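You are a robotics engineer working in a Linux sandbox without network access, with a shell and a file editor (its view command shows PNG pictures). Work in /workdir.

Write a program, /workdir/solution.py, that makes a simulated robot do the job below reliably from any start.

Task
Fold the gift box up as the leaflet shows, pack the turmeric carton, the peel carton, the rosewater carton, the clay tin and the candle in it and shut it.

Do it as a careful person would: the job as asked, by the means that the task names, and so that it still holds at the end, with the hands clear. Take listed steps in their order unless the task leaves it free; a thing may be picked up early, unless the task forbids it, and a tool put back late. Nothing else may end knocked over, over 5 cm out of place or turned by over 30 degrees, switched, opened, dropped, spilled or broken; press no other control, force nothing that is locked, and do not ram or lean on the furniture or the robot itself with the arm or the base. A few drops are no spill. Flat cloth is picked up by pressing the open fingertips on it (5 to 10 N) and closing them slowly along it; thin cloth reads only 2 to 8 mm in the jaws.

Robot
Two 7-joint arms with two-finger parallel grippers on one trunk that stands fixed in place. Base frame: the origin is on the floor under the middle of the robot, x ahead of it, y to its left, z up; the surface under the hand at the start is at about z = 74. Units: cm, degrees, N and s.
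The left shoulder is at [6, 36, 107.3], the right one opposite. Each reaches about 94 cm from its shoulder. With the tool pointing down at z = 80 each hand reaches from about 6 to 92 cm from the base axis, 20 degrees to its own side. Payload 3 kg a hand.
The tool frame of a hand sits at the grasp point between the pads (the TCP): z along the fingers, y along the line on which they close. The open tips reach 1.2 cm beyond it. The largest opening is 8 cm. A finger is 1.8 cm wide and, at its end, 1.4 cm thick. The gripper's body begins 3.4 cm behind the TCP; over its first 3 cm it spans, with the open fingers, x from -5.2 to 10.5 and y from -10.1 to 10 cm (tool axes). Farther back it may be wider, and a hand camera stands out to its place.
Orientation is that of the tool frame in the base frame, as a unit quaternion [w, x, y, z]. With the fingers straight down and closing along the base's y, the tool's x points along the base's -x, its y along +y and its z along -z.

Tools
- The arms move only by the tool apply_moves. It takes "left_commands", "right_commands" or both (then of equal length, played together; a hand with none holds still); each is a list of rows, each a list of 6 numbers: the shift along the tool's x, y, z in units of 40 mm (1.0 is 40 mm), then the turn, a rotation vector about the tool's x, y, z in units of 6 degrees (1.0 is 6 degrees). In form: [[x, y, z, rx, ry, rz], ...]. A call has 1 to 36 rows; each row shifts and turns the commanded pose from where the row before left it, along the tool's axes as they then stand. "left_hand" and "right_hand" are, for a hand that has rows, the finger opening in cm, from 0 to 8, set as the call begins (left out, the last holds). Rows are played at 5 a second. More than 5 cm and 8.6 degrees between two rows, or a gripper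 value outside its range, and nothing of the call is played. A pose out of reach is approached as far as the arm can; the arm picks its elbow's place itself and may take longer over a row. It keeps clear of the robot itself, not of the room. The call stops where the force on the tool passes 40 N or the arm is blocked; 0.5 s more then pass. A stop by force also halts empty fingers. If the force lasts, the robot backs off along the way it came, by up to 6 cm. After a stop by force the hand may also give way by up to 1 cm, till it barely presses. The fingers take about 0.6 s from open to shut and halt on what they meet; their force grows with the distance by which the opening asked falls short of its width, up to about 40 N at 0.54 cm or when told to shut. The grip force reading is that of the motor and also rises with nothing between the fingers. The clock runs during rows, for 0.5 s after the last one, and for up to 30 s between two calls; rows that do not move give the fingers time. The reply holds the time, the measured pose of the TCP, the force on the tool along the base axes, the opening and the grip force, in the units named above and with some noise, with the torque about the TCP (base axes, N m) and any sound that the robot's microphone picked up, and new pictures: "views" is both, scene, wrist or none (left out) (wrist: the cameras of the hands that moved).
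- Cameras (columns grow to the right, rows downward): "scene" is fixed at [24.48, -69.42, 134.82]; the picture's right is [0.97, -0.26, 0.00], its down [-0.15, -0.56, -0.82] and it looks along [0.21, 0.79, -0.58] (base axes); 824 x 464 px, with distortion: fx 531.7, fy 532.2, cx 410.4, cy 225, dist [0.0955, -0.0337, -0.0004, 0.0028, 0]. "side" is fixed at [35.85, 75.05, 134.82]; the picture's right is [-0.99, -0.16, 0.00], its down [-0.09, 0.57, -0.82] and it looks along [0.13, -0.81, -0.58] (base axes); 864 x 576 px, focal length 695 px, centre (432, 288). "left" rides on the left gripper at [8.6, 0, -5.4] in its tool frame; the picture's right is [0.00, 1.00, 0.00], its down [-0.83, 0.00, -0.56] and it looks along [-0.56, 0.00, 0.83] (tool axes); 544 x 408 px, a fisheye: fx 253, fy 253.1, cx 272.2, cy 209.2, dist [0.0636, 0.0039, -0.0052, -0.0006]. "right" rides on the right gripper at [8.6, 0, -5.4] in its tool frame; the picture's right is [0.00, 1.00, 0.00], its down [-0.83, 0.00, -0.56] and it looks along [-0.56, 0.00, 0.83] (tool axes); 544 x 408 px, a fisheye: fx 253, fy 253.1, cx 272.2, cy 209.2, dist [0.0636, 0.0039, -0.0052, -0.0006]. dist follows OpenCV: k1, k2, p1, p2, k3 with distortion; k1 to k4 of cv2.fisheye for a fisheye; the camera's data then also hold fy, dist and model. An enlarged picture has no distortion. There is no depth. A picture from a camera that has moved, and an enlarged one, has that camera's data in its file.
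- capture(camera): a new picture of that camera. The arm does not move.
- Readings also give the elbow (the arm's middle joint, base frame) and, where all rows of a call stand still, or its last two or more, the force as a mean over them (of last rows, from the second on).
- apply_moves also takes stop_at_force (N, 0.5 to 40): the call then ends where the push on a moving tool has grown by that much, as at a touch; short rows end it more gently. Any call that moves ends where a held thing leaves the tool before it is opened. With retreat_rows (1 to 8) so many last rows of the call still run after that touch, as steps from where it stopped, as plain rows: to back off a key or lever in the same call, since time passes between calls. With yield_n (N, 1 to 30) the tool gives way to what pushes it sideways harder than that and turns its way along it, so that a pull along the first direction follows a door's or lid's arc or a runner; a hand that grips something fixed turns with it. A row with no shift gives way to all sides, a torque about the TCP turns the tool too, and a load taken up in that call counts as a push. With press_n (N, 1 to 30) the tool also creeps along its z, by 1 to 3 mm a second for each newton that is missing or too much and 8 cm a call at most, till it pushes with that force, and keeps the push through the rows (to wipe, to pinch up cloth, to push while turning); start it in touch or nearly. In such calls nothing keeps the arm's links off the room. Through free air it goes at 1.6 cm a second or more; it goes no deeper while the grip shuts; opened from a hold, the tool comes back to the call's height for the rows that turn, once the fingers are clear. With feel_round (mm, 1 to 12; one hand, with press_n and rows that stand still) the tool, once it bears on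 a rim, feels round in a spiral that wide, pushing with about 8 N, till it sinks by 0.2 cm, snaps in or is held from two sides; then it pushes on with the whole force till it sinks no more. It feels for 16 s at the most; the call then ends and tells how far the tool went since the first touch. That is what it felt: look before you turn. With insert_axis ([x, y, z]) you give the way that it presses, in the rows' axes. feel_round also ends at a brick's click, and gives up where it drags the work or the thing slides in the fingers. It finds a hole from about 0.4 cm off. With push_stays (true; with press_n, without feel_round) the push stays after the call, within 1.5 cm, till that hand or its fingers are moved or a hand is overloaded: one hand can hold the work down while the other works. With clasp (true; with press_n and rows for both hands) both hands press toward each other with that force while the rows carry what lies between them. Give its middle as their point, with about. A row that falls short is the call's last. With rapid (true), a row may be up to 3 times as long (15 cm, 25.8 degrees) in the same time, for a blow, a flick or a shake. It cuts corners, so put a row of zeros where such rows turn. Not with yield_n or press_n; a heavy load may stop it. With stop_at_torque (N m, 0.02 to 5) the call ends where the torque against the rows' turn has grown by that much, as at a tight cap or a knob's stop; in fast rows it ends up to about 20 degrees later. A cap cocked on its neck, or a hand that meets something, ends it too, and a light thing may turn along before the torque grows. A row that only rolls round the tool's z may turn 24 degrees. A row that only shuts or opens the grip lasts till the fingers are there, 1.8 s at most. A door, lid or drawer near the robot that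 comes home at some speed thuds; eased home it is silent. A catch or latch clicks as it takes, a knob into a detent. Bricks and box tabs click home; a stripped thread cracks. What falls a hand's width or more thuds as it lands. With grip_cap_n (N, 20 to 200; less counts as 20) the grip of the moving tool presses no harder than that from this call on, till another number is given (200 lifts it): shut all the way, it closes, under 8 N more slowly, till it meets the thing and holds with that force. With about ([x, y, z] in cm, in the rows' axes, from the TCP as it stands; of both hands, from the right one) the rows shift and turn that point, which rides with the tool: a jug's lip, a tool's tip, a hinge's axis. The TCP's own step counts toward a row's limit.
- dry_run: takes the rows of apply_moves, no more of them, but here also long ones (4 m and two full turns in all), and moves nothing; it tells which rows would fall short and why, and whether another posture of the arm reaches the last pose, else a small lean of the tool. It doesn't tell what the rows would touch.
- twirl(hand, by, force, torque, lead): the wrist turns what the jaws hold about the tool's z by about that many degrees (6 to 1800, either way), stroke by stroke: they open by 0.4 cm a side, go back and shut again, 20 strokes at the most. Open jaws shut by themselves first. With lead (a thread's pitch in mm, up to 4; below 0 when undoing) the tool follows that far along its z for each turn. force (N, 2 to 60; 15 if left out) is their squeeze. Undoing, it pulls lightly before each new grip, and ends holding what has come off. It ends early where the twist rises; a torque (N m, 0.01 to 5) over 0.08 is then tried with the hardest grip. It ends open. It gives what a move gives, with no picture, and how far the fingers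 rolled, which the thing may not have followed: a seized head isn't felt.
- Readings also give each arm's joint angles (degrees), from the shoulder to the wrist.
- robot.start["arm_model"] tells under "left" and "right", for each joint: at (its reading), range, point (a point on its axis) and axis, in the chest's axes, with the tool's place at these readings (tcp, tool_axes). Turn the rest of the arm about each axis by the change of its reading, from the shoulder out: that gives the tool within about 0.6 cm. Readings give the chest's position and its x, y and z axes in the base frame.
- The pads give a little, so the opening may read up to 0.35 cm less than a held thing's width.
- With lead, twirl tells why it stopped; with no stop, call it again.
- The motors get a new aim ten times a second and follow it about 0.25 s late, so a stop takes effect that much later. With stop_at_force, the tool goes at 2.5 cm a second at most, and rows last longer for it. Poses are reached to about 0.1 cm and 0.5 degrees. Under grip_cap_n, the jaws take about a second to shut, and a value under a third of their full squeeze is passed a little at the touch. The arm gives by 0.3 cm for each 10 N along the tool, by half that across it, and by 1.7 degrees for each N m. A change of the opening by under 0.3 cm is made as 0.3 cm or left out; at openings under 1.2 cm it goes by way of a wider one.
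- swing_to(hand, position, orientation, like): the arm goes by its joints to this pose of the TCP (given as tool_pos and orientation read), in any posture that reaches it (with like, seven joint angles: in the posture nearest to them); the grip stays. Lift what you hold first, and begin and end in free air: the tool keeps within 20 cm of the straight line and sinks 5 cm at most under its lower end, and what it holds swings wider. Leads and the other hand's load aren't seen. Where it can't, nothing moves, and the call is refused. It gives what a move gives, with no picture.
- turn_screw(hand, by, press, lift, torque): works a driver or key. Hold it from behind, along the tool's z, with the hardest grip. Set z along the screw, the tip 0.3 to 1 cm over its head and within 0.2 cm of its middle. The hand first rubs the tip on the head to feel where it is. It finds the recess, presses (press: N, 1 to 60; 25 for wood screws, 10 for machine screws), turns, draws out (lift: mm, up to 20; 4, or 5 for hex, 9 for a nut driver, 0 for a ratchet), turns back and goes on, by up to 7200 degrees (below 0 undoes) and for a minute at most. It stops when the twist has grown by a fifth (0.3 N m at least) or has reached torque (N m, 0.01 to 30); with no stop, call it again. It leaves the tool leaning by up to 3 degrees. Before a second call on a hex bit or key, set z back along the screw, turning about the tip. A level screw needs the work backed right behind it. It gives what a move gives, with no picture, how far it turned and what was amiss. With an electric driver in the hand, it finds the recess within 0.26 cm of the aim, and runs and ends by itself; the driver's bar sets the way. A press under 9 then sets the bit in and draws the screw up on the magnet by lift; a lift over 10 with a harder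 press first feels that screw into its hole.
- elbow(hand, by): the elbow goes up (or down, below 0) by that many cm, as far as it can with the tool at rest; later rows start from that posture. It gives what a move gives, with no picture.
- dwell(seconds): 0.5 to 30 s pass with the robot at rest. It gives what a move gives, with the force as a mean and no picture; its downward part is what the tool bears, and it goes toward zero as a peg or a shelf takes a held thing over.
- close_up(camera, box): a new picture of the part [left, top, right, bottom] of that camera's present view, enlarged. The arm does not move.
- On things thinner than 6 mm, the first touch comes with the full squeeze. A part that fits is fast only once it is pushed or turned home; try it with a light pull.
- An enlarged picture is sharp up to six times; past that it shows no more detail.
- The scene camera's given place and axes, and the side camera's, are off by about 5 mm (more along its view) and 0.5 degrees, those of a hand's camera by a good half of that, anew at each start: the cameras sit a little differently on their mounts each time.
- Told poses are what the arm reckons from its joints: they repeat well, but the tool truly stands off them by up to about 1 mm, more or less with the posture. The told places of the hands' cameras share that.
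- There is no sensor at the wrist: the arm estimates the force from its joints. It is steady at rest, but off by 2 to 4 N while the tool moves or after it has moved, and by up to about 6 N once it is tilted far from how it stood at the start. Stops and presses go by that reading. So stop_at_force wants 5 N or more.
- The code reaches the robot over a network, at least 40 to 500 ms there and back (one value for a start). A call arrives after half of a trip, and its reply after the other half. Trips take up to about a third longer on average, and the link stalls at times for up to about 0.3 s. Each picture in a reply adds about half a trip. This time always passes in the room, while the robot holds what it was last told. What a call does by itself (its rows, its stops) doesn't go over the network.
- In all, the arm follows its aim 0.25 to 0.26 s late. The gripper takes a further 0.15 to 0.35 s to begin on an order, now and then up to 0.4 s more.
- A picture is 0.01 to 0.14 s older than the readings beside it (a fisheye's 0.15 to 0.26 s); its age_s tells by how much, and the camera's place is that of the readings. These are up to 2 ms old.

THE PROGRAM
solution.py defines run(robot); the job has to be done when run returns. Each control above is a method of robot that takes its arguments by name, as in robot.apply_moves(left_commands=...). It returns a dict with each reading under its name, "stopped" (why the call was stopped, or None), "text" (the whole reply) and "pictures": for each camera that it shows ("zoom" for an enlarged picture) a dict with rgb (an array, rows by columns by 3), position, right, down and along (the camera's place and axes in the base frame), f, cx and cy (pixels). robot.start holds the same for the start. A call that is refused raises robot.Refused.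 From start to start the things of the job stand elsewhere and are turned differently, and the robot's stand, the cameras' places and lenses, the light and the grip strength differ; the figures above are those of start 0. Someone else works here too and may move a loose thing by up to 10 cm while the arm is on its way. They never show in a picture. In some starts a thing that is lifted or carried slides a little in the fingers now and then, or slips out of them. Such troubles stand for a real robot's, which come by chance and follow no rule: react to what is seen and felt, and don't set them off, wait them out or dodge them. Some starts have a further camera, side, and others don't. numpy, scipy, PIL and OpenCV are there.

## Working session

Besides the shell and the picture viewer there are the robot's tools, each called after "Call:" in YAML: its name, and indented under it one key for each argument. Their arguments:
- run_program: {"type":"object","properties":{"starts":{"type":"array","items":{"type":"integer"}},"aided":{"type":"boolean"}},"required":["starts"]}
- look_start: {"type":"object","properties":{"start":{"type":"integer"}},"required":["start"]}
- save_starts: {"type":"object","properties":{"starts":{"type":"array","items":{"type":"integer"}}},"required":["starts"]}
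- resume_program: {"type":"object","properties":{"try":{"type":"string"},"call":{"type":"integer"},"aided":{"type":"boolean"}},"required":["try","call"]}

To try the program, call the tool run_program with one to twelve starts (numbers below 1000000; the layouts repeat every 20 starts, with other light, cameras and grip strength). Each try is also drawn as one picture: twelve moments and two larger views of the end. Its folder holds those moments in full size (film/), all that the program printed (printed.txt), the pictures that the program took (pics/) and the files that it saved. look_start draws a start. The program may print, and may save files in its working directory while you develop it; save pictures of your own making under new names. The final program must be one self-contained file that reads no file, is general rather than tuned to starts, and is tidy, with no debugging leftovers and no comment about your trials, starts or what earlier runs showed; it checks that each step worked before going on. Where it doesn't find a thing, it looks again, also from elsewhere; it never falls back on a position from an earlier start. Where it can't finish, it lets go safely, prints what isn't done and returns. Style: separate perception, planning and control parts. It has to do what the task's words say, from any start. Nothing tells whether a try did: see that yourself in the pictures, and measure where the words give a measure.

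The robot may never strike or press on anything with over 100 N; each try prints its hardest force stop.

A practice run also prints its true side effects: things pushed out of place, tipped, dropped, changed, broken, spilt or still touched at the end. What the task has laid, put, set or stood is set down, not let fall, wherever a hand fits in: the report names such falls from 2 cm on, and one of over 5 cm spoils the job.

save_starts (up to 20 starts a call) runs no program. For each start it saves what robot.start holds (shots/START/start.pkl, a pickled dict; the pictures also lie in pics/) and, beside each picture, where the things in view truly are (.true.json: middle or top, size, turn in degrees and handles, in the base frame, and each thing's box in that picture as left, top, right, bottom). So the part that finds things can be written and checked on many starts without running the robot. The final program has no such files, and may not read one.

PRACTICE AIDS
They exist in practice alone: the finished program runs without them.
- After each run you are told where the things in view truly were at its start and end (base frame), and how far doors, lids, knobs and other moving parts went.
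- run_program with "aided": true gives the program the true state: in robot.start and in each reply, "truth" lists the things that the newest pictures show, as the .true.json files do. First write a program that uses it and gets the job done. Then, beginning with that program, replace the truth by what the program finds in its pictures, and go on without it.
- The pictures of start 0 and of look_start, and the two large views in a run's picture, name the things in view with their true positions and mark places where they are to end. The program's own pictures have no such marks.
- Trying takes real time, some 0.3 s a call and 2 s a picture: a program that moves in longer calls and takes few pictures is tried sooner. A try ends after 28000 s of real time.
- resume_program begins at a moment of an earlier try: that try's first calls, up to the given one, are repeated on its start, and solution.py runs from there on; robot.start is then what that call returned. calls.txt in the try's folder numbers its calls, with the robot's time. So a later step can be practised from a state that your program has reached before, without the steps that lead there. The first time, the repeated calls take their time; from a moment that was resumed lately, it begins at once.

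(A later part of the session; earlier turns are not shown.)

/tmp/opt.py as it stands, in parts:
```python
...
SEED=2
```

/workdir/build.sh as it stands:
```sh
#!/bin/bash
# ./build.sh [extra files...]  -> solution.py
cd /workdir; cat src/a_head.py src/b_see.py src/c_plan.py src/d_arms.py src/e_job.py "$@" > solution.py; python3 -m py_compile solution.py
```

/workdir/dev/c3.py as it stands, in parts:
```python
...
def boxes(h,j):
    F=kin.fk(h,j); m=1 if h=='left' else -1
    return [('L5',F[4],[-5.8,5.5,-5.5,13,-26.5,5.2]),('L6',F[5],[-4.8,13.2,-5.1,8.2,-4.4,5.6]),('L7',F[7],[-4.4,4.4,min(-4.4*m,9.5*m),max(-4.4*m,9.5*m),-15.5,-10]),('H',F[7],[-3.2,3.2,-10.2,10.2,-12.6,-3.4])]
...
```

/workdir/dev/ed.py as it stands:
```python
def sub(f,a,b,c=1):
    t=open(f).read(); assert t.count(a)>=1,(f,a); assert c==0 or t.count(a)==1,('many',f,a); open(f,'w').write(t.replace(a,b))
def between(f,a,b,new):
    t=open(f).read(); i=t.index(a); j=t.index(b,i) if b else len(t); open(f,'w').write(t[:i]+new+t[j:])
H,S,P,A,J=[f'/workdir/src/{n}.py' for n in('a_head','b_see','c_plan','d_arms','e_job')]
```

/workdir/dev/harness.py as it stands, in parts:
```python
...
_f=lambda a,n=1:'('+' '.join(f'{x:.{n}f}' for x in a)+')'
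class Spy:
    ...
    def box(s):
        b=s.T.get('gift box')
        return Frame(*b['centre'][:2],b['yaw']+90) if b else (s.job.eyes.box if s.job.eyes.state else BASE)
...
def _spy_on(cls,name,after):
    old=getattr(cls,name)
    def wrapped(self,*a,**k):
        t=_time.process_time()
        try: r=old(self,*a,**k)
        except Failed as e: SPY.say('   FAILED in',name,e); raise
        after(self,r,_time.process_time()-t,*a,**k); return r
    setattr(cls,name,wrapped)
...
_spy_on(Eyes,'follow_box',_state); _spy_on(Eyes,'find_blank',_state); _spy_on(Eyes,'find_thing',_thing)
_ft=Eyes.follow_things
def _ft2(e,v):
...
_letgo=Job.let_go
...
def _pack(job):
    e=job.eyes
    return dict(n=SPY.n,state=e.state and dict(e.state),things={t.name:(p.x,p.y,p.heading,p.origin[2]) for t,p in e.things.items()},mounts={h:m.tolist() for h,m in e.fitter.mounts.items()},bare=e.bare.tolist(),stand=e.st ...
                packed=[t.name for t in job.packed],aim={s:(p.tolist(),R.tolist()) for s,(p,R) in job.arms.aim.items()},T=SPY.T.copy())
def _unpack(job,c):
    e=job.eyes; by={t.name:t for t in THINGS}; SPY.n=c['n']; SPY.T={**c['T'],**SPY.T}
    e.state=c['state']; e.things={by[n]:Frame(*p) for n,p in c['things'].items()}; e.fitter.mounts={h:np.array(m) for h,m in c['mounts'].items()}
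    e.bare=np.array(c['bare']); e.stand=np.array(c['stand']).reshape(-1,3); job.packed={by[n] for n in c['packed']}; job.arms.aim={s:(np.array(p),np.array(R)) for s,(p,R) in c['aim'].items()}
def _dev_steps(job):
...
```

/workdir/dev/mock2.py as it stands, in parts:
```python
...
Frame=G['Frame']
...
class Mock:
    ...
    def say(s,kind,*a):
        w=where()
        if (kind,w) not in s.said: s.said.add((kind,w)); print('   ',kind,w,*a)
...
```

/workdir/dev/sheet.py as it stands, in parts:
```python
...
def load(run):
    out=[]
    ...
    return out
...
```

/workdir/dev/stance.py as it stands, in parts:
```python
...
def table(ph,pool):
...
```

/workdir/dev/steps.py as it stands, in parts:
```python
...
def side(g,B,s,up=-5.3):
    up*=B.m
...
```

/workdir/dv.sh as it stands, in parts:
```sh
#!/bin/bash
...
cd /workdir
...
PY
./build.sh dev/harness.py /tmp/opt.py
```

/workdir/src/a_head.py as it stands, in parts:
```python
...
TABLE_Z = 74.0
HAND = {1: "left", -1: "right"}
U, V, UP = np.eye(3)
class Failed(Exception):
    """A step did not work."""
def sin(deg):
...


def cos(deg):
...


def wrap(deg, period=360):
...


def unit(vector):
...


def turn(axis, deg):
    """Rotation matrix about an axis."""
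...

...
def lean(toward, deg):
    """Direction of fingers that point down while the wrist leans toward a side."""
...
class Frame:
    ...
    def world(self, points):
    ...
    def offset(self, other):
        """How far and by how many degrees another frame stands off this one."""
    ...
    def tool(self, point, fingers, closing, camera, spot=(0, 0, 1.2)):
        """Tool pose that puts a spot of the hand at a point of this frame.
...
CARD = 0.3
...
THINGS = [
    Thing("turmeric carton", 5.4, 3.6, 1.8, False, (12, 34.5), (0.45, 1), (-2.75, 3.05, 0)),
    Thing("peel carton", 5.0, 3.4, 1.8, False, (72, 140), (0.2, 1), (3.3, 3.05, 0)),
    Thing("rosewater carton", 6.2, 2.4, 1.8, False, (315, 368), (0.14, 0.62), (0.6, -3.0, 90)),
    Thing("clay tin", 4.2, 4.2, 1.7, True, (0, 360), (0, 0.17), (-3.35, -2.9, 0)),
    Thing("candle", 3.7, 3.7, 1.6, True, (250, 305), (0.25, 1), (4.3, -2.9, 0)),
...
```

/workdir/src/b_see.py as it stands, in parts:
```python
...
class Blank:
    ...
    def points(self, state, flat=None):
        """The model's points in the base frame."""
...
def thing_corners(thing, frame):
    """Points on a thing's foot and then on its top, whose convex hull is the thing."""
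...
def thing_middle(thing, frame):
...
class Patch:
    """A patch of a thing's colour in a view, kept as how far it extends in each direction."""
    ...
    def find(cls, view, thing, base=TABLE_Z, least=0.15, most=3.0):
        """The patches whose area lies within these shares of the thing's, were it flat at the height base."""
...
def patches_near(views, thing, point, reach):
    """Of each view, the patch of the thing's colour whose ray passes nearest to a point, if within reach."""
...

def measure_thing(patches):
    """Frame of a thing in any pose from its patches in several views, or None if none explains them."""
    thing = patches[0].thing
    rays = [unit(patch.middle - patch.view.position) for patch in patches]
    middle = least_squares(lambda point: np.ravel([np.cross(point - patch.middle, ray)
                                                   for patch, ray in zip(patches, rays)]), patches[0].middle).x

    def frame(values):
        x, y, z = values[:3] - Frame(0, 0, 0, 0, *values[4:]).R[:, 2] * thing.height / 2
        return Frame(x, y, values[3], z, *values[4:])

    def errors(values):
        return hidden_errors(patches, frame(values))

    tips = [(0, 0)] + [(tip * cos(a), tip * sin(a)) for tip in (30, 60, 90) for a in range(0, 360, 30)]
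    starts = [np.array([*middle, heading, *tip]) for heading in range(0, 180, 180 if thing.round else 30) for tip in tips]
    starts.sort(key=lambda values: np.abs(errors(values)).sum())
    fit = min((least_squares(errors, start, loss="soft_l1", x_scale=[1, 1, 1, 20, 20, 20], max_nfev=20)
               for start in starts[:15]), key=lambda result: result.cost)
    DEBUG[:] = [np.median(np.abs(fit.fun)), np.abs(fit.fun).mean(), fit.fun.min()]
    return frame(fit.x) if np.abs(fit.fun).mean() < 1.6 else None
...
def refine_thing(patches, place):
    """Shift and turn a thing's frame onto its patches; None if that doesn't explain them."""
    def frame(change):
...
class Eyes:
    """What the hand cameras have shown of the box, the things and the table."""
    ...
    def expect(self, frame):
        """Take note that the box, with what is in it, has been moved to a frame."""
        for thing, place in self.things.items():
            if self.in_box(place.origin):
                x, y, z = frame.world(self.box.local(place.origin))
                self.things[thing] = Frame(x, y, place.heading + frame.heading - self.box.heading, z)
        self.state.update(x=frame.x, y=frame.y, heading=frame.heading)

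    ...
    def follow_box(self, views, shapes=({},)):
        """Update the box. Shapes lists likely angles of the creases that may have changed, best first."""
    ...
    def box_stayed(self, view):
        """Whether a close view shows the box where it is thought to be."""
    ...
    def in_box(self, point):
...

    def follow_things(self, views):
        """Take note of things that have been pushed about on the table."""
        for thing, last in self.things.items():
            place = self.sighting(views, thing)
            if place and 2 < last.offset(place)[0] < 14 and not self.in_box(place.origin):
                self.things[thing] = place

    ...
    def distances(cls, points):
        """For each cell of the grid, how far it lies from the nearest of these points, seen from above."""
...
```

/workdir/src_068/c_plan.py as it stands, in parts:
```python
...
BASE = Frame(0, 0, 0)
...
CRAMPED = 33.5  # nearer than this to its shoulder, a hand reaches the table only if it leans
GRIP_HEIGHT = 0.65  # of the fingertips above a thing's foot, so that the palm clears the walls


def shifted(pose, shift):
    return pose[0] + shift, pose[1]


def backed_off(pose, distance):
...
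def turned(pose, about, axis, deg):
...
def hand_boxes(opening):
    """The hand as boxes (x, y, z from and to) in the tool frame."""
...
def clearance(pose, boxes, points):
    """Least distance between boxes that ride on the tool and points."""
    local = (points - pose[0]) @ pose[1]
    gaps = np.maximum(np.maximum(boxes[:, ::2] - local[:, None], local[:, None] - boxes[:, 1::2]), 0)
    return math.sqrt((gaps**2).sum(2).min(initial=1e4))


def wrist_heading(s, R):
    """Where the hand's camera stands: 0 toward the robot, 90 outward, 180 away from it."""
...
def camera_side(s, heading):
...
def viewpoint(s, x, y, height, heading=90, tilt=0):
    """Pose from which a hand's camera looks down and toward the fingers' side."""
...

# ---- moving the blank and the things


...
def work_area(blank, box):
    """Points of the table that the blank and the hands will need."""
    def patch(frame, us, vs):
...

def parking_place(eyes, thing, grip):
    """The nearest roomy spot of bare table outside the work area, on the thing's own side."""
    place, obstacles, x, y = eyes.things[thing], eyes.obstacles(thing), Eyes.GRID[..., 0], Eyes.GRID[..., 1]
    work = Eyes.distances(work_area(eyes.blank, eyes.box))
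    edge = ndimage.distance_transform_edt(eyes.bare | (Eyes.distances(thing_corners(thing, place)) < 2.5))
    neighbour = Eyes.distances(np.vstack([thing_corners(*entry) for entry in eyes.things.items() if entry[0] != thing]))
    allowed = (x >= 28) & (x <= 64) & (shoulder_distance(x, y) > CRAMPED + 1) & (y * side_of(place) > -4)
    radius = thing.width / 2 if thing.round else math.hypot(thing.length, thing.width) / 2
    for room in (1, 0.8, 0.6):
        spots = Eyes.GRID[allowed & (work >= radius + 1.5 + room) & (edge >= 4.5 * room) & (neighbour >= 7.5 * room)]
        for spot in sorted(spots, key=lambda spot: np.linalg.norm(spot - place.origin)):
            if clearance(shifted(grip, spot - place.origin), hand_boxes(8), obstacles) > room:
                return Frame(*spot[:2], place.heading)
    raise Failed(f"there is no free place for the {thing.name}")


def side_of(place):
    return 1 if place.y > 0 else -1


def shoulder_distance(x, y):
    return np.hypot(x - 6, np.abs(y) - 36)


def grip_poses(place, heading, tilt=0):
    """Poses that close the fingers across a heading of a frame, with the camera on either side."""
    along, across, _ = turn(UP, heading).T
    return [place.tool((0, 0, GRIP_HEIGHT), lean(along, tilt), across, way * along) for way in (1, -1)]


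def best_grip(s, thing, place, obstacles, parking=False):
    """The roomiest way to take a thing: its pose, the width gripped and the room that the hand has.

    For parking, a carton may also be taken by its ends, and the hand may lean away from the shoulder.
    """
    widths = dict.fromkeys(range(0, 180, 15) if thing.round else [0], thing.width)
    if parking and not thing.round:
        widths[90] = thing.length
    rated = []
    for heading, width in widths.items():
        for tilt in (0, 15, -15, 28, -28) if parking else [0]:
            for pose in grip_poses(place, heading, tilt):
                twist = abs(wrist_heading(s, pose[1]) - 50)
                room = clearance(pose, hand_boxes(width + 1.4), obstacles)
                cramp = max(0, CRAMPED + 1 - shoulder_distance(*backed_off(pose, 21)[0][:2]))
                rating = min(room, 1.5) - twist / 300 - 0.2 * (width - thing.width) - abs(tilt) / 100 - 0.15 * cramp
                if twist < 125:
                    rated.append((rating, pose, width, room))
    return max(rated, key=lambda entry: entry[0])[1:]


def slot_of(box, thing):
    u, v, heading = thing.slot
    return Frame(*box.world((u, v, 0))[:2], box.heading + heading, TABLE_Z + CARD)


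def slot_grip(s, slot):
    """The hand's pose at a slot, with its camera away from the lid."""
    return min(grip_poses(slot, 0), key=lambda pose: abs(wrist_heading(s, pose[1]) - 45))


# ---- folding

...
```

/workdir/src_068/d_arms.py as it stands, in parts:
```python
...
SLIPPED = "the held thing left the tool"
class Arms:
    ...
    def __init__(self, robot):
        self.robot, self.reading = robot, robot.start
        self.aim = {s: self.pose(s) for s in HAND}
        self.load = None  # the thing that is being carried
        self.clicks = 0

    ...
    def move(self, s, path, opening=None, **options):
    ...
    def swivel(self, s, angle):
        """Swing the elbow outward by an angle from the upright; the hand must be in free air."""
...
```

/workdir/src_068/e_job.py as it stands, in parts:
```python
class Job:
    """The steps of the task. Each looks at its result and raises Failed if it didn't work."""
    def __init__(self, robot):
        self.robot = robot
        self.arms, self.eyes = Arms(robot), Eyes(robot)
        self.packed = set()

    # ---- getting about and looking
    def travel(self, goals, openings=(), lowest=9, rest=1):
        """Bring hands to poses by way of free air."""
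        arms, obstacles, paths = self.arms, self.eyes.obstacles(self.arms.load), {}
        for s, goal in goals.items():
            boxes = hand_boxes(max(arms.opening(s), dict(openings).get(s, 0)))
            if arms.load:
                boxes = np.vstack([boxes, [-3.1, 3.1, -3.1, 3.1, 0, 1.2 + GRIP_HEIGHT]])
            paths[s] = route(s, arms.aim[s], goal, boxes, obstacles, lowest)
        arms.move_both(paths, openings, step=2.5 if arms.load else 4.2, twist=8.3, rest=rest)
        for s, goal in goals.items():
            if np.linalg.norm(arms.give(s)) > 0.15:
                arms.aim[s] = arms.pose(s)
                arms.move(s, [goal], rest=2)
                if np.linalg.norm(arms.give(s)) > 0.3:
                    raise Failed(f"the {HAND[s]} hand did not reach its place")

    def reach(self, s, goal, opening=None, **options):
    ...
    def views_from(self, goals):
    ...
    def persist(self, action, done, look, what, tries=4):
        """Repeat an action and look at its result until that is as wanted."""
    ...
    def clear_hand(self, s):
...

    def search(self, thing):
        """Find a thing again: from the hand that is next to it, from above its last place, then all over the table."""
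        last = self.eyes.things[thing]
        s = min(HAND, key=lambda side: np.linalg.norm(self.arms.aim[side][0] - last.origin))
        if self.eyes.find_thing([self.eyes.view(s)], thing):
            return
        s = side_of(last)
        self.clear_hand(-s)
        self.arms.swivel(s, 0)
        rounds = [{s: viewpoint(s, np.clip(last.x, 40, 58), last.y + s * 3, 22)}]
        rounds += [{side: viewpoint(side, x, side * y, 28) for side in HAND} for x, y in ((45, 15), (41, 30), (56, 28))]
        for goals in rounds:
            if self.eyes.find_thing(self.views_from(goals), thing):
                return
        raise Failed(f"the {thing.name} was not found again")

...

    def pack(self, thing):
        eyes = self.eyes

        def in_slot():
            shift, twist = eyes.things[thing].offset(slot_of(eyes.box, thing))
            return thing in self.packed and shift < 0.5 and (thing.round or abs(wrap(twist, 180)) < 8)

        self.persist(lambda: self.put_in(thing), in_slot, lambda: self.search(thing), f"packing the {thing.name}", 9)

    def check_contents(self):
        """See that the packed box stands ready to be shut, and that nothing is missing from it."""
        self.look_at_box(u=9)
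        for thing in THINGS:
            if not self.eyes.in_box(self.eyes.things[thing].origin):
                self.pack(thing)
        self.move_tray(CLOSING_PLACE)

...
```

```bash
cd /workdir && python3 - <<'E'
exec(open('dev/ed.py').read())
# ---- perception
sub(S,"self.things[thing] = Frame(x, y, place.heading + frame.heading - self.box.heading, z)","self.things[thing] = Frame(x, y, place.heading + frame.heading - self.box.heading, z, *place.tip)")
sub(S,'''    def follow_things(self, views):''','''    def confirm_thing(self, views, thing):
        """Update a thing that lies nearly as thought, though partly hidden; tells whether the views showed it so."""
        last = self.things[thing]
        patches = patches_near(views, thing, thing_middle(thing, last), 2.5)
        place = refine_thing(patches, last) if patches else None
        if place is None or last.offset(place)[0] > 1.5 or last.offset(place)[1] > 20:
            return False
        self.things[thing] = place
        return True

    def glimpses(self, views, thing):
        """Spots that show something of a thing's colour and size, the nearest to its last place first."""
        spots = [patch.middle for view in views for patch in Patch.find(view, thing)
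                 if patch.above_fingers or not thing.white]
        spots.sort(key=lambda spot: np.linalg.norm(spot - self.things[thing].origin))
        return [spot for k, spot in enumerate(spots) if 21 < spot[0] < 76 and abs(spot[1]) < 50
                and all(np.linalg.norm(spot - other) > 4 for other in spots[:k])]

    def measure_thing(self, views, thing, spot):
        """Update a thing near a spot, however it lies; tells whether the views showed it."""
        patches = patches_near(views, thing, spot, 4)
        place = fit_thing(patches) if len(patches) >= 3 else None
        if place is None:
            return False
        x, y, z = thing_middle(thing, place)
        base = TABLE_Z + CARD * self.in_box(place.origin)
        lies_flat = math.hypot(*place.tip) < 35 and z < base + thing.height / 2 + 0.4
        self.things[thing] = Frame(x, y, place.heading, base) if lies_flat else place
        return True

    def follow_things(self, views):''')
sub(S,"def measure_thing(patches):","def fit_thing(patches):")
# ---- planning
sub(P,'''    """Least distance between boxes that ride on the tool and points."""
    local = (points - pose[0]) @ pose[1]
    gaps = np.maximum(np.maximum(boxes[:, ::2] - local[:, None], local[:, None] - boxes[:, 1::2]), 0)
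    return math.sqrt((gaps**2).sum(2).min(initial=1e4))
''','''    """Least distance between boxes that ride on the tool and points; below zero where a point lies inside."""
    local = (points - pose[0]) @ pose[1]
    gaps = np.maximum(boxes[:, ::2] - local[:, None], local[:, None] - boxes[:, 1::2])
    return (np.linalg.norm(np.maximum(gaps, 0), axis=2) + np.minimum(gaps.max(2), 0)).min(initial=100)


def lowest_point(pose, boxes):
    heights = boxes.reshape(-1, 3, 2) * pose[1][2][:, None]
    return pose[0][2] + heights.min(2).sum(1).min()


def raised(pose, obstacles, least=0):
    """A pose lifted by at least so much, and till the open hand stands clear."""
    poses = [shifted(pose, (least + more) * UP) for more in range(0, 13, 2)]
    return next((pose for pose in poses if clearance(pose, hand_boxes(8), obstacles) > 0.8), poses[-1])
''')
sub(P,'''# ---- moving the blank and the things
''','''def close_viewpoints(s, spot, obstacles):
    """Poses from which a hand's camera sees a spot from three sides and from straight above."""
    poses = []
    for heading, past in ((0, 0), (75, 0), (75, 7), (150, 0)):
        x, y, _ = spot - past * camera_side(s, heading)
        x = max(x, 30, 6 + math.sqrt(max(0, (CRAMPED + 1) ** 2 - (s * y - 36) ** 2)))
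        poses.append(raised(viewpoint(s, min(x, 66), y, 12, heading), obstacles))
    return poses


# ---- moving the blank and the things
''')
between(P,'def parking_place','def slot_of','''def side_of(place):
    return 1 if place.y > 0 else -1


def shoulder_distance(x, y):
    return np.hypot(x - 6, np.abs(y) - 36)


def cramp(pose):
    """By how much a pose brings the wrist too near to its shoulder."""
    return max(0, CRAMPED + 1 - shoulder_distance(*backed_off(pose, 21)[0][:2]))


def grip_poses(thing, place, closing, tilt=0):
    """Poses that close the fingers on a thing along a level direction, with the camera on either side."""
    along, middle = np.cross(closing, UP), BASE.local(thing_middle(thing, place))
    spot = (0, 0, 1.2 + GRIP_HEIGHT - thing.height / 2)
    return [BASE.tool(middle, lean(along, tilt), closing, way * along, spot) for way in (1, -1)]


def closing_ways(thing, place, any_way):
    """Directions, not far from level, in which the fingers meet opposite faces of a thing."""
    along, across, normal = place.R.T
    ways = [across * cos(a) + along * sin(a) for a in range(0, 180, 15 if thing.round else 90 if any_way else 180)]
    return [way for way in ways + [normal] * any_way if abs(way[2]) < 0.6]


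def levelling(place, pose):
    """The turn about the fingers' line that lays a held thing flattest, and how far from flat that leaves it."""
    closing, fingers = pose[1][:, 1], pose[1][:, 2]
    tilt = math.degrees(math.asin(np.cross(-UP, fingers) @ closing))
    options = [(math.degrees(math.acos(min(1, abs(turn(closing, deg)[2] @ place.R[:, 2])))), deg)
               for deg in [0, *np.linspace(-MOST_TILT - tilt, MOST_TILT - tilt, 15)]]
    return min(options, key=lambda option: option[0] + 0.1 * abs(option[1]))[::-1]


def best_grip(s, thing, place, obstacles, parking=False, missed=()):
    """The roomiest way to take a thing, unlike the poses that have missed it.

    For packing, the upright hand closes across the thing's width. For parking it
    may take the thing by any two faces, and lean so that it can lay it flat.
    """
    corners, rated = thing_corners(thing, place), []
    for way in closing_ways(thing, place, parking):
        closing = unit(way * (1, 1, 0))
        width, span = np.ptp(corners @ way), np.ptp(corners @ closing)
        for tilt in MOST_TILT * np.array([0, 0.5, -0.5, 1, -1]) if parking else [0]:
            for pose in grip_poses(thing, place, closing, tilt):
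                twist = abs(wrist_heading(s, pose[1]) - 50)
                if twist > 125 or lowest_point(pose, hand_boxes(8)) < corners[:, 2].min() + 0.1:
                    continue
                again = sum(np.linalg.norm(pose[0] - old[0]) < 1 and np.trace(pose[1].T @ old[1]) > 2.9 for old in missed)
                cost = (twist / 300 + 0.2 * abs(span - thing.width) + abs(tilt) / 100 + 0.15 * cramp(pose)
                        + abs(way[2]) + levelling(place, pose)[1] / 50 + again)
                for gap in (1.4, 0.8):
                    opening = min(span + gap, 8)
                    room = clearance(pose, hand_boxes(opening), obstacles)
                    rating = min(room, 1.5) + 3 * min(room - 0.2, 0) + 0.8 * gap - cost
                    rated.append((rating, Grip(pose, width, span, opening, room)))
    return max(rated, key=lambda entry: entry[0])[1]


def landing(thing, place, pose, spot):
    """Where a hand that has taken a thing in a pose stands it, as flat as it can, on a spot of the table."""
    middle, closing, deg = thing_middle(thing, place), pose[1][:, 1], levelling(place, pose)[0]
    lowest = ((thing_corners(thing, place) - middle) @ turn(closing, deg)[2]).min()
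    return shifted(turned(pose, middle, closing, deg), spot - middle - lowest * UP)


def parking_place(eyes, thing, pose):
    """The nearest roomy spot of bare table outside the work area, on the thing's own side."""
    place, obstacles, x, y = eyes.things[thing], eyes.obstacles(thing), Eyes.GRID[..., 0], Eyes.GRID[..., 1]
    work = Eyes.distances(work_area(eyes.blank, eyes.box))
    edge = ndimage.distance_transform_edt(eyes.bare | (Eyes.distances(thing_corners(thing, place)) < 2.5))
    neighbour = Eyes.distances(np.vstack([thing_corners(*entry) for entry in eyes.things.items() if entry[0] != thing]))
    allowed = (x >= 28) & (x <= 64) & (shoulder_distance(x, y) > CRAMPED + 1) & (y * side_of(place) > -4)
    radius = thing.width / 2 if thing.round else math.hypot(thing.length, thing.width) / 2
    for room in (1, 0.8, 0.6):
        spots = Eyes.GRID[allowed & (work >= radius + 1.5 + room) & (edge >= 4.5 * room) & (neighbour >= 7.5 * room)]
        for spot in sorted(spots, key=lambda spot: np.linalg.norm(spot - place.origin)):
            there = landing(thing, place, pose, spot)
            if clearance(there, hand_boxes(8), obstacles) > room and not cramp(there):
                return Frame(*spot[:2], place.heading)
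    raise Failed(f"there is no free place for the {thing.name}")


''')
sub(P,'''def slot_grip(s, slot):
    """The hand's pose at a slot, with its camera away from the lid."""
    return min(grip_poses(slot, 0), key=lambda pose: abs(wrist_heading(s, pose[1]) - 45))
''','''def slot_grip(s, box, thing):
    """The hand's pose at a thing's slot, with its camera away from the lid."""
    slot = slot_of(box, thing)
    return min(grip_poses(thing, slot, slot.R[:, 1]), key=lambda pose: abs(wrist_heading(s, pose[1]) - 45))
''')
sub(P,'''so that the palm clears the walls
''','''so that the palm clears the walls
MOST_TILT = 28  # of a hand that takes a thing, so that its camera clears the table

# How to take a thing: the thing's width between its faces and as it lies, and the hand's room.
Grip = namedtuple("Grip", "pose width span opening room")
''')
# ---- job
sub(J,'''        self.packed = set()
''','''        self.set_by_hand = set()  # things that were laid flat by a hand and not touched since
        self.missed = []  # poses in which the fingers have failed to get a thing
''')
sub(J,'''                boxes = np.vstack([boxes, [-3.1, 3.1, -3.1, 3.1, 0, 1.2 + GRIP_HEIGHT]])
''','''                boxes = np.vstack([boxes, arms.load_box])
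''')
sub(A,'''        self.load = None  # the thing that is being carried
''','''        self.load = self.load_box = None  # the thing that is being carried, and its box in the tool frame
''')
between(J,'    def search(self','    # ---- folding','''    def inspect(self, thing, spot):
        """Look closely from several sides for a thing at a spot, and at what it may have knocked there."""
        eyes, s = self.eyes, side_of(Frame(*spot[:2], 0))
        self.clear_hand(-s)
        self.arms.swivel(s, 0)
        views = [self.views_from({s: pose})[0] for pose in close_viewpoints(s, spot, eyes.obstacles())]
        for other, place in eyes.things.items():
            if other != thing and np.linalg.norm(place.origin - spot) < 10 and not eyes.confirm_thing(views, other):
                eyes.measure_thing(views, other, place.origin)
        return eyes.measure_thing(views, thing, spot)

    def search(self, thing):
        """Find a thing again: where it was just set down, around its last place, then all over the table."""
        eyes, last = self.eyes, self.eyes.things[thing]
        s = min(HAND, key=lambda side: np.linalg.norm(self.arms.aim[side][0] - last.origin))
        if thing in self.set_by_hand and eyes.confirm_thing([eyes.view(s)], thing):
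            return
        s = side_of(last)
        self.clear_hand(-s)
        self.arms.swivel(s, 0)
        rounds = [{s: viewpoint(s, np.clip(last.x, 40, 58), last.y + s * 3, 22)}]
        rounds += [{side: viewpoint(side, x, side * y, 28) for side in HAND} for x, y in ((45, 15), (41, 30), (56, 28))]
        for goals in rounds:
            if any(self.inspect(thing, spot) for spot in eyes.glimpses(self.views_from(goals), thing)[:2]):
                return
        raise Failed(f"the {thing.name} was not found again")

    def pick(self, s, thing, grip):
        """Grip a thing after a close look at it; returns the width held."""
        arms, eyes = self.arms, self.eyes
        place = eyes.things[thing]
        self.set_by_hand.discard(thing)
        self.clear_hand(-s)
        arms.swivel(s, 0)
        above = raised(grip.pose, eyes.obstacles(), 4)
        self.reach(s, above, 8, rest=2)
        if not eyes.confirm_thing([eyes.view(s)], thing):
            raise Failed(f"the {thing.name} has been moved")
        seen = eyes.things[thing]
        twist = 0 if thing.round or place.tip else wrap(seen.heading - place.heading)
        above, pose = (shifted(turned(old, place.origin, UP, twist), seen.origin - place.origin)
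                       for old in (above, grip.pose))
        self.missed.append(pose)
        arms.move(s, [above], grip.opening, rest=3)
        arms.move(s, [pose], step=0.5, stop_at_force=7)
        width = arms.grip(s, 20)
        if not grip.width - 0.55 < width < grip.span + 0.55:
            raise Failed(f"the {thing.name} was not between the fingers")
        self.missed.clear()
        return width

    @contextlib.contextmanager
    def holding(self, s, thing, grip):
        """Lift a thing for the time of a block, and put it back where it lay if the block fails."""
        arms, eyes = self.arms, self.eyes
        width = self.pick(s, thing, grip)
        origin = arms.aim[s]
        corners = (thing_corners(thing, eyes.things[thing]) - origin[0]) @ origin[1]
        arms.load, arms.load_box = thing, np.ravel([corners.min(0), corners.max(0)], "F")
        try:
            arms.move(s, [shifted(origin, 2.6 * UP)], step=1)
            yield origin
        except Failed:
            if arms.load and abs(arms.grip(s, 20) - width) < 0.55:
                self.set_down(s, origin, leeway=np.inf)
            elif arms.load:
                eyes.things[thing] = Frame(*arms.aim[s][0][:2], 0)
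            raise
        finally:
            arms.load = None

    def set_down(self, s, goal, leeway=0.7):
        """Carry the held thing to a pose of the hand and lower it till it stands; then let go of it."""
        arms = self.arms
        width = arms.opening(s)
        self.reach(s, shifted(goal, max(2.6, 6.2 * self.eyes.in_box(goal[0])) * UP), lowest=4.4)
        stop = arms.move(s, [shifted(goal, -0.15 * UP)], step=0.4, rest=1, feeling=True, stop_at_force=6)
        pose = arms.aim[s]
        if pose[0][2] > goal[0][2] + leeway or arms.opening(s) < width - 0.55 or SLIPPED in (stop or ""):
            raise Failed(f"the {arms.load.name} did not come down in its place")
        arms.load = None
        arms.move(s, [pose] * 4 + [shifted(pose, 2.5 * UP), shifted(pose, 6.5 * UP)], width + 0.6, step=1.3)
        arms.move(s, [shifted(pose, 9 * UP)], 8, rest=2)

    def set_aside(self, thing):
        """One attempt to lay a thing flat on a roomy spot outside the work area."""
        eyes = self.eyes
        place = eyes.things[thing]
        s = side_of(place)
        grip = best_grip(s, thing, place, eyes.obstacles(thing), True, self.missed)
        target = parking_place(eyes, thing, grip.pose)
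        with self.holding(s, thing, grip) as pose:
            self.set_down(s, landing(thing, eyes.things[thing], pose, target.origin), leeway=1.5)
        eyes.things[thing] = target
        if not place.tip:
            self.set_by_hand.add(thing)

    def put_in(self, thing):
        """One attempt to take a thing to its slot; it stays low till the box has been seen to be in place."""
        eyes = self.eyes
        place = eyes.things[thing]
        s = side_of(place)
        grip = None if place.tip else best_grip(s, thing, place, eyes.obstacles(thing), missed=self.missed)
        if not grip or grip.room < 0.1 or len(self.missed) > 1 or shoulder_distance(place.x, place.y) < CRAMPED:
            self.set_aside(thing)
            return
        with self.holding(s, thing, grip):
            if abs(eyes.box.local(place.origin)[1]) > 20:
                self.reach(s, (eyes.box.world((-1, s * 19, 4.7)), slot_grip(s, eyes.box, thing)[1]), lowest=4.4)
            view = eyes.view(-s)
            if not eyes.box_stayed(view):
                eyes.follow_box([view])
            self.set_down(s, slot_grip(s, eyes.box, thing))
        eyes.things[thing] = slot_of(eyes.box, thing)
        self.set_by_hand.add(thing)

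''')
between(J,'    def pack(self','    def check_contents','''    def in_slot(self, thing):
        place = self.eyes.things[thing]
        shift, twist = place.offset(slot_of(self.eyes.box, thing))
        return thing in self.set_by_hand and not place.tip and shift < 0.5 and (thing.round or abs(wrap(twist, 180)) < 8)

    def pack(self, thing):
        """Put a thing in its slot. Should it fall on the way, those that it has knocked about are packed anew."""
        eyes, wanted, moved = self.eyes, THINGS[:THINGS.index(thing) + 1], thing

        def attempt():
            nonlocal moved
            first, *others = (item for item in wanted if not self.in_slot(item))
            in_the_way = [item for item in others if eyes.in_box(eyes.things[item].origin)]
            moved = max(in_the_way, key=lambda item: thing_middle(item, eyes.things[item])[2], default=first)
            (self.set_aside if in_the_way else self.put_in)(moved)

        self.persist(attempt, lambda: all(map(self.in_slot, wanted)), lambda: self.search(moved),
                     f"packing the {thing.name}", 16)

''')
sub('dev/harness.py',"packed=[t.name for t in job.packed]","packed=[t.name for t in job.set_by_hand]")
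sub('dev/harness.py',"job.packed={by[n]","job.set_by_hand={by[n]")
sub('dev/harness.py',"(p.x,p.y,p.heading,p.origin[2]) for","(p.x,p.y,p.heading,p.origin[2],*p.tip) for")
sub('dev/harness.py',"_ft=Eyes.follow_things","""def _pose(tag):
    def f(eyes,r,t,views,thing,*a):
        x=SPY.T.get(thing.name); p=eyes.things.get(thing)
        SPY.say('  ',tag,thing.name,r,len(views),np.round(globals().get('DEBUG',[]),2),_f(SPY.box().local(thing_middle(thing,p))),f'tip{math.hypot(0,*p.tip):.0f}',*([f"err{_f(thing_middle(thing,p)-x['centre'],2)} true t{x['tilt']}"] if x else []))
    return f
_spy_on(Eyes,'confirm_thing',_pose('CONFIRM')); _spy_on(Eyes,'measure_thing',_pose('MEASURE'))
_pick=Job.pick
def _pk2(job,s,thing,g):
    SPY.say(f'   GRIP {thing.name} {HAND[s]} w{g.width:.1f} span{g.span:.1f} open{g.opening:.1f} room{g.room:.2f} tilt{math.degrees(math.acos(min(1,-g.pose[1][2,2]))):.0f} head{wrist_heading(s,g.pose[1]):.0f} level{_f(levelling(job.eyes.things[thing],g.pose),0)}'); return _pick(job,s,thing,g)
Job.pick=_pk2
_ft=Eyes.follow_things""")
E
./build.sh && cat dev/mock2.py | head -120
```

```text
"""kinematic stand-in for the clean program: python3 dev/mock2.py START..."""
import sys, pickle, json, glob, math, numpy as np
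sys.path.insert(0,'/workdir/dev')
import kin_in as K
from scipy.spatial.transform import Rotation as Rot
L={}; exec(open('/workdir/dev/lib.py').read(),L)
G={}; exec(''.join(open(f'/workdir/src/{n}.py').read() for n in('a_head','b_see','c_plan','d_arms','e_job')),G)
np.set_printoptions(precision=1,suppress=True,linewidth=200)
Frame=G['Frame']
def where():
    f=sys._getframe(); out=[]
    while f:
        if f.f_code.co_filename=='<string>' and f.f_code.co_name not in('move','move_both','reach','persist','run','<lambda>','travel','play'): out.append(f.f_code.co_name+(':%d'%f.f_lineno if not out else ''))
        f=f.f_back
    return '<'.join(out[:3])
class Mock:
    class Refused(Exception): pass
    def __init__(s,n):
        s.start=pickle.load(open(f'/workdir/shots/{n}/start.pkl','rb')); s.t=0; s.n=0; s.caps=0; s.num=n
        s.j={h:np.array(s.start[h+'_joint angles']) for h in('left','right')}; s.c={}
        for h in s.j:
            q=s.start[h+'_orientation']; s.c[h]=(np.array(s.start[h+'_tool_pos'],float),Rot.from_quat([q[1],q[2],q[3],q[0]]).as_matrix())
        s.op={'left':8,'right':8}; s.held=None; s.said=set()
        s.T={t['name']:t for f in glob.glob(f'/workdir/shots/{n}/pics/*.true.json') for t in json.load(open(f))['things']}
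    def say(s,kind,*a):
        w=where()
        if (kind,w) not in s.said: s.said.add((kind,w)); print('   ',kind,w,*a)
    def reply(s):
        r={'time_s':s.t,'stopped':None,'text':'','chest position':[0,0,107.3],'pictures':s.start['pictures']}
        for h in s.j:
            x,y,z,w=Rot.from_matrix(s.c[h][1]).as_quat()
            r.update({h+'_tool_pos':list(s.c[h][0]),h+'_orientation':[w,x,y,z],h+'_wrist_force':[0,0,0],h+'_opening':s.op[h],h+'_joint angles':list(s.j[h]),h+'_gripper_force':0})
        return r
    def apply_moves(s,**k):
        s.n+=1
        for h in s.j:
            if k.get(h+'_hand') is not None:
                s.op[h]=k[h+'_hand']
                if s.op[h]==0 and 'grip_cap_n' in k: s.op[h]=s.held or .92
        N=len(k.get('left_commands') or k.get('right_commands')); assert 1<=N<=36
        eyes=s.job.eyes
        for i in range(N):
            for h in s.j:
                if not k.get(h+'_commands'): continue
                row=np.array(k[h+'_commands'][i]); p,R=prev=s.c[h]
                if np.linalg.norm(row[:3])*4>5 or np.linalg.norm(row[3:])*6>8.6: s.say('LONGROW',row)
                s.c[h]=(p+R@row[:3]*4,R@Rot.from_rotvec(np.radians(row[3:]*6)).as_matrix())
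                s.j[h],e=K.ik(h,s.j[h],*s.c[h])
                if e>.3: s.say('UNREACH',h,round(e,1),s.j[h].round(),s.c[h][0])
                m=np.minimum(s.j[h]-K.LO,K.HI-s.j[h])
                sv=np.linalg.svd(K.jac(h,K.fk(h,s.j[h])))[1][5]
                if sv<.04: s.say('SING',h,round(sv,3),s.j[h].round())
                if s.j[h][3]>167 or s.j[h][3]+.25*(abs(s.j[h][4])-94)>159.5: s.say('TIGHT',h,s.j[h].round())
                if m.min()<3: s.say('LIMIT',h,s.j[h].round())
                z=L['lowest'](*s.c[h],s.op[h])-74
                if z<-1.5: s.say('THROUGH',h,z)
                if z<1 and L['lowest'](*prev,s.op[h])-74-z>.85: s.say('FAST',h,z)
                f=sys._getframe(); th=None
                while f and th is None: th=f.f_locals.get('thing') if f.f_code.co_name in('put_in','set_aside') else None; f=f.f_back
                for t,pl in eyes.things.items():
                    if t!=th:
                        c=G['clearance'](s.c[h],G['hand_boxes'](s.op[h]),G['thing_corners'](t,pl))
                        if c<(.3 if th else .8): s.say('THING',h,t.name,round(c,2))
                if len(eyes.stand):
                    c=G['clearance'](s.c[h],G['hand_boxes'](s.op[h]),eyes.stand)
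                    if c<1: s.say('STAND',h,round(c,2))
            if i%2==0 or i==N-1:
                c=K.clearance(s.j['left'],s.j['right'])
                if c[0]<3: s.say('LINK',c)
                g=L['hgap'](s.c['left'],s.op['left'],s.c['right'],s.op['right'])
                if g<.7: s.say('GAP',round(g,1),L['WHO'])
        s.t+=.7+.2*N
        return s.reply()
    def swing_to(s,hand,position,orientation,like):
        s.j[hand],e=K.ik(hand,like,*s.c[hand],it=30); s.n+=1; s.t+=2; return s.reply()
    def dwell(s,seconds): s.t+=seconds; s.n+=1; return s.reply()
    def capture(s,camera): s.caps+=1; return s.reply()
E=G['Eyes']
def find_blank(s,views):
    b=s.robot.T['gift box']; s.state=G['Blank'].flat_state(Frame(*b['centre'][:2],b['yaw']+90)); return True
def find_thing(s,views,thing):
    if thing not in s.things: t=s.robot.T[thing.name]; s.things[thing]=Frame(*t['centre'][:2],t['yaw'])
    return True
def map_table(s,views):
    for f in sorted(glob.glob(f'/workdir/runs/*_start{s.robot.num}/ckpt.pkl'))[::-1]:
        c=pickle.load(open(f,'rb')).get(1)
        if c and 'bare' in c and np.shape(c['bare'])==s.bare.shape: s.bare=np.array(c['bare']); s.stand=np.array(c['stand']).reshape(-1,3); return
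    print('    (fake map)')
    x,y=s.GRID[...,0],s.GRID[...,1]
    top=max(28,max(p.y for p in s.things.values())+5)
    s.bare=(x>22.5)&(y<top)&(y>-50)&~((x>73.5)&(abs(y)<15))
    s.stand=np.array([(73.5+d,y,74+1.55*d) for d in range(12) for y in range(-15,16)],float)
E.find_blank=find_blank; E.find_thing=find_thing; E.map_table=map_table
E.view=lambda s,side:s.robot.capture(camera='left')
E.follow_things=lambda s,v:None
E.box_stayed=lambda s,v:True
E.follow_box=lambda s,views,shapes=({},):s.state.update(shapes[0])
A=G['Arms']; old=A.grip
def grip(s,side,force=200):
    f=sys._getframe(1); s.robot.held={'pick':f.f_locals.get('width'),'holding':f.f_locals.get('width'),'take_front_wall':.92}.get(f.f_code.co_name,.3)
    r=old(s,side,force); s.robot.held=None; return r
A.grip=grip
J=G['Job']; oldi=J.__init__
def init(s,robot): oldi(s,robot); robot.job=s
J.__init__=init
olds=J.set_aside
def sa(s,thing):
    a=s.eyes.things[thing]; olds(s,thing); t=s.eyes.things[thing]
    print('    aside',thing.name,round(a.x),round(a.y),'->',round(t.x),round(t.y))
J.set_aside=sa
if __name__=='__main__':
    for n in sys.argv[1:]:
        print('start',n); m=Mock(int(n)); G['run'](m); print('    calls',m.n,'pictures',m.caps,'time',round(m.t))
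```

```bash
cd /workdir && cat dev/allmock.sh && python3 - <<'E'
exec(open('dev/ed.py').read())
sub('dev/mock2.py',"E.box_stayed=lambda s,v:True","E.box_stayed=lambda s,v:True\nE.confirm_thing=lambda s,v,t:True")
sub('dev/mock2.py',"{'pick':f.f_locals.get('width'),","{'pick':getattr(f.f_locals.get('grip'),'width',0),")
E
time dev/allmock.sh 2>&1 | cut -c1-170 | head -90
```

```text
#!/bin/bash
cd /workdir; L=${@:-$(seq 0 19)}
for s in $L; do echo $s; done | xargs -P 2 -I{} sh -c 'python3 dev/mock2.py {} > /tmp/mock_{}.txt 2>&1'
for s in $L; do grep -v "The box is folded\|calls" /tmp/mock_$s.txt | sed 's/ carton//; s/    aside/ |/; s/Not done.*//' | tr '\n' ' ' | tr -s ' '| cut -c1-420; echo; done
start 0 GAP lift_edge:1493<fold<fold_flap 0.7 ['right', array([ -4., -4., -10.]), 'box', np.int64(0)] GAP lift_edge:1494<fold<fold_flap 0.6 ['right', array([ -4., -4., -1

start 1 GAP lift_edge:1493<fold<fold_flap 0.7 ['right', array([ -4., -4., -10.]), 'box', np.int64(0)] GAP lift_edge:1494<fold<fold_flap 0.6 ['right', array([ -4., -4., -1

start 2 | turmeric 32 10 -> 57 26 | peel 33 20 -> 40 29 | clay tin 40 -24 -> 41 -33 | candle 52 -22 -> 56 -31 GAP lift_edge:1493<fold<fold_flap 0.7 ['right', array([ -4.,

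start 3 | turmeric 52 15 -> 62 20 | candle 56 -22 -> 55 -23 GAP lift_edge:1493<fold<fold_flap 0.7 ['right', array([ -4., -4., -10.]), 'box', np.int64(0)] GAP lift_edge:14

start 4 | turmeric 55 16 -> 59 21 | clay tin 56 -21 -> 56 -24 | candle 32 -18 -> 38 -21 GAP lift_edge:1493<fold<fold_flap 0.7 ['right', array([ -4., -4., -10.]), 'box', n

start 5 | rosewater 30 16 -> 60 27 | clay tin 50 -20 -> 49 -23 | candle 62 -22 -> 61 -25 GAP lift_edge:1493<fold<fold_flap 0.7 ['right', array([ -4., -4., -10.]), 'box', 

start 6 | turmeric 29 17 -> 50 19 | peel 64 6 -> 64 19 GAP lift_edge:1493<fold<fold_flap 0.7 ['right', array([ -4., -4., -10.]), 'box', np.int64(0)] GAP lift_edge:1494<fo

start 7 | turmeric 45 10 -> 54 21 | rosewater 31 10 -> 64 19 GAP lift_edge:1493<fold<fold_flap 0.7 ['right', array([ -4., -4., -10.]), 'box', np.int64(0)] GAP lift_edge:1

start 8 | peel 43 24 -> 43 27 | rosewater 52 16 -> 54 27 | clay tin 48 -29 -> 48 -33 | candle 39 -21 -> 41 -40 GAP lift_edge:1493<fold<fold_flap 0.7 ['right', array([ -4.

start 9 | rosewater 64 12 -> 64 19 GAP lift_edge:1493<fold<fold_flap 0.7 ['right', array([ -4., -4., -10.]), 'box', np.int64(0)] GAP lift_edge:1494<fold<fold_flap 0.6 ['r

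start 10 | clay tin 30 -17 -> 41 -31 GAP lift_edge:1493<fold<fold_flap 0.7 ['right', array([ -4., -4., -10.]), 'box', np.int64(0)] GAP lift_edge:1494<fold<fold_flap 0.6 [

start 11 | clay tin 29 -12 -> 38 -22 | candle 52 -18 -> 52 -23 GAP lift_edge:1493<fold<fold_flap 0.7 ['right', array([ -4., -4., -10.]), 'box', np.int64(0)] GAP lift_edge

start 12 | peel 34 10 -> 43 24 | rosewater 52 17 -> 53 20 GAP lift_edge:1493<fold<fold_flap 0.7 ['right', array([ -4., -4., -10.]), 'box', np.int64(0)] GAP lift_edge:1494

start 13 | turmeric 36 18 -> 37 20 GAP lift_edge:1493<fold<fold_flap 0.7 ['right', array([ -4., -4., -10.]), 'box', np.int64(0)] GAP lift_edge:1494<fold<fold_flap 0.6 ['r

start 14 | turmeric 65 15 -> 64 19 THING lift_edge:1489<fold<fold_flap left peel 0.62 GAP lift_edge:1493<fold<fold_flap 0.7 ['right', array([ -4., -4., -10.]), 'box', np.

start 15 | rosewater 40 22 -> 41 31 | candle 58 -24 -> 60 -26 GAP lift_edge:1493<fold<fold_flap 0.7 ['right', array([ -4., -4., -10.]), 'box', np.int64(0)] GAP lift_edge:

start 16 | clay tin 42 -10 -> 42 -22 | candle 63 -19 -> 61 -25 TIGHT slide:1337<place_blank left [-74. 67. 84. 162. -87. 55. -4.] TIGHT slide:1338<place_blank left [-65. 

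start 17 | turmeric 26 17 -> 42 28 | clay tin 44 -16 -> 44 -22 GAP lift_edge:1493<fold<fold_flap 0.7 ['right', array([ -4., -4., -10.]), 'box', np.int64(0)] GAP lift_edge

start 18 GAP lift_edge:1493<fold<fold_flap 0.7 ['right', array([ -4., -4., -10.]), 'box', np.int64(0)] GAP lift_edge:1494<fold<fold_flap 0.6 ['right', array([ -4., -4., -

start 19 | peel 42 17 -> 41 20 | rosewater 28 13 -> 50 19 | candle 68 -19 -> 64 -26 GAP lift_edge:1493<fold<fold_flap 0.7 ['right', array([ -4., -4., -10.]), 'box', np.in

real	1m55.401s
user	3m41.268s
sys	0m3.468s
```

```bash
cd /workdir && sed -i "s/if g<.7: s.say('GAP'/if g<.45: s.say('GAP'/" dev/mock2.py; grep -hv "GAP lift_edge\|aside \|calls\|^start\|The box is" /tmp/mock_*.txt | cut -c1-150 | sort | uniq -c | sort -rn | head -20
cat > dev/exp_drop.py <<'E'
import random
_real_pack=Job.pack; _real_down=Job.set_down; DROP={}
def _dropping(job,s,goal,leeway=0.7):
    arms,eyes=job.arms,job.eyes
    if not (DROP and eyes.in_box(goal[0]) and leeway==.7): return _real_down(job,s,goal,leeway)
    rng=DROP.pop('rng'); g=eyes.box.local(goal[0]); k=rng.random()
    u=g[0]*rng.uniform(.3,1)+rng.uniform(-1,1); v=s*(8.15+rng.choice([-1,-1,1])*rng.uniform(.3,2.4)) if k<.65 else rng.uniform(-6.5,6.5)
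    job.reach(s,(eyes.box.world((u,v,9.4)),turn(UP,rng.uniform(-25,25))@goal[1]),lowest=4.4)
    arms.move(s,[arms.aim[s]]*6,6.5,feeling=True)
    SPY.say(f'   DROP {arms.load.name} at {u:.1f} {v:.1f}'); DROPS.append(SPY.n)
    raise Failed('dropped on purpose')
Job.set_down=_dropping; DROPS=[]
def _drop_pack(job,thing):
    rng=random.Random(SEED*10+THINGS.index(thing))
    for k in range(REPEATS[THINGS.index(thing)]):
        DROP['rng']=rng; job.set_by_hand.discard(thing); n=SPY.n
        _real_pack(job,thing); SPY.say('   RECOVERED',thing.name,'calls',SPY.n-n)
    DROP.clear(); _real_pack(job,thing)
Job.pack=_drop_pack
_oldlg=Job.let_go
def _quiet(self):
    SPY.say('   LETGO',repr(_sys.exc_info()[1])); _letgo(self)
Job.let_go=_quiet
E
cat > dev/seed.sh <<'E'
#!/bin/bash
# dev/seed.sh TRY SEED REPEATS [LAST]
echo "SEED=$2; REPEATS=($3)" > /tmp/seed.py; cd /workdir; ./dv.sh $1 9 ${4:-13} dev/exp_drop.py /tmp/seed.py
E
chmod +x dev/seed.sh; dev/seed.sh 068_start37 3 2,2,2,3,3
```

```text
      1     TIGHT slide:1340<place_blank left [ -59.   68.   68.  158. -104.   50.    8.]
      1     TIGHT slide:1338<place_blank left [-65.  67.  77. 161. -95.  52.   5.]
      1     TIGHT slide:1337<place_blank left [-74.  67.  84. 162. -87.  55.  -4.]
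      1     TIGHT pick:1395<holding<put_in right [ 17.  -4. -17. 167.  -4.  17. -34.]
      1     THING lift_edge:1489<fold<fold_flap left peel carton 0.62
      1     SING set_down:1435<put_in<attempt right 0.039 [ 91.   6. -55. 159.  17.  18.  38.]
resume 068_start37 call 284
```

Call:
resume_program:
  try: "068_start37"
  call: 284
  aided: true

```text
start 37: the program ran to its end; ended at 1868 s after 616 calls; force stops 0; side effects: kit clay was dropped, not set down; clay tin was let fall 7 cm into its place; picture: runs/071_start37/film.png
truly, at the start (base frame, cm): gift box middle [43.4, 4.7, 74.1], turned -124.0 degrees; turmeric carton middle [26.0, 17.1, 74.9], turned -137.0 degrees; gift box inside top [43.5, 4.6, 74.3], turned -124.0 degrees; peel carton middle [32.1, 30.0, 74.9], turned 98.0 degrees; rosewater carton middle [58.2, 23.2, 74.9], turned 151.0 degrees; clay tin middle [44.2, -16.4, 74.8], turned 165.0 degrees; candle middle [59.4, -25.9, 74.8], turned 177.0 degrees; gift box right lid wing middle [54.0, -14.1, 74.1], turned to 0.0 degrees (shut 90.0, open 0.0); gift box lid flap middle [66.4, -11.1, 74.1], turned to 0.0 degrees (shut 90.0, open 0.0); gift box lid middle [59.1, -6.1, 74.1], turned to 0.0 degrees (shut 90.0, open 0.0); gift box right back ear middle [45.5, -9.5, 74.1], turned to 0.0 degrees (shut 90.0, open 0.0); gift box back wall middle [51.5, -0.9, 74.1], turned to -0.0 degrees (shut 90.0, open 0.0); gift box left lid wing middle [64.8, 1.5, 74.1], turned to 0.0 degrees (shut 90.0, open 0.0); dish lid middle [52.5, 53.5, 75.4], turned -90.0 degrees; loofah pad middle [42.5, 50.5, 74.5], turned -90.0 degrees; box leaflet middle [86.9, 0.0, 87.3], turned -90.0 degrees
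truly, at the end (base frame, cm): gift box middle [45.0, 2.5, 74.1], turned -108.0 degrees; turmeric carton middle [43.5, 6.2, 75.2], turned -18.0 degrees; gift box inside top [45.2, 2.4, 74.3], turned -108.0 degrees; peel carton middle [49.2, 4.3, 75.2], turned 161.0 degrees; rosewater carton middle [44.7, -0.6, 75.2], turned -108.0 degrees; clay tin middle [39.9, 0.5, 75.1], turned -68.0 degrees; candle middle [59.4, -25.9, 74.8], turned 177.0 degrees; gift box wall top middle [38.3, 4.7, 79.0], turned to 87.1 degrees (shut 90.0, open 0.0); gift box inner wall middle [38.6, 4.6, 76.6], turned to 92.0 degrees (shut 90.0, open 0.0); gift box front wall middle [38.0, 4.8, 76.6], turned to 89.4 degrees (shut 90.0, open 0.0); gift box right side middle [42.4, -5.3, 76.6], turned to 89.0 degrees (shut 90.0, open 0.0); gift box left front ear middle [39.9, 9.7, 76.6], turned to 89.6 degrees (shut 90.0, open 0.0); gift box right back ear middle [50.2, -5.1, 76.6], turned to 85.6 degrees (shut 90.0, open 0.0); gift box left side middle [47.6, 10.2, 76.6], turned to 89.3 degrees (shut 90.0, open 0.0); gift box left back ear middle [53.7, 5.4, 76.6], turned to 85.1 degrees (shut 90.0, open 0.0); gift box back wall middle [53.9, -0.5, 75.6], turned to 37.5 degrees (shut 90.0, open 0.0)
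truly, parts that move: gift box right lid wing turns from 90 (shut) to 0 (open) degrees: 0 at the start, 0 to 94 on the way, 94 at the end; gift box lid flap turns from 90 (shut) to 0 (open) degrees: 0 at the start, 0 to 56.5 on the way, 56.5 at the end; gift box lid turns from 90 (shut) to 0 (open) degrees: 0 at the start, -0.1 to 0 on the way, -0.1 at the end; gift box right back ear turns from 90 (shut) to 0 (open) degrees: 0 at the start, 0 to 85.6 on the way, 85.6 at the end; gift box back wall turns from 90 (shut) to 0 (open) degrees: -0 at the start, -0 to 37.9 on the way, 37.5 at the end; gift box left lid wing turns from 90 (shut) to 0 (open) degrees: 0 at the start, 0 to 93.3 on the way, 93.3 at the end; gift box left side turns from 90 (shut) to 0 (open) degrees: 89.4 at the start, 89.3 to 89.4 on the way, 89.3 at the end; gift box left back ear turns from 90 (shut) to 0 (open) degrees: 85.1 at the start, 85.1 to 85.1 on the way, 85.1 at the end
Stopped: packing the clay tin: the clay tin has been moved. Not done: pack the clay tin; pack the candle
calls 900 time 1867.6
```

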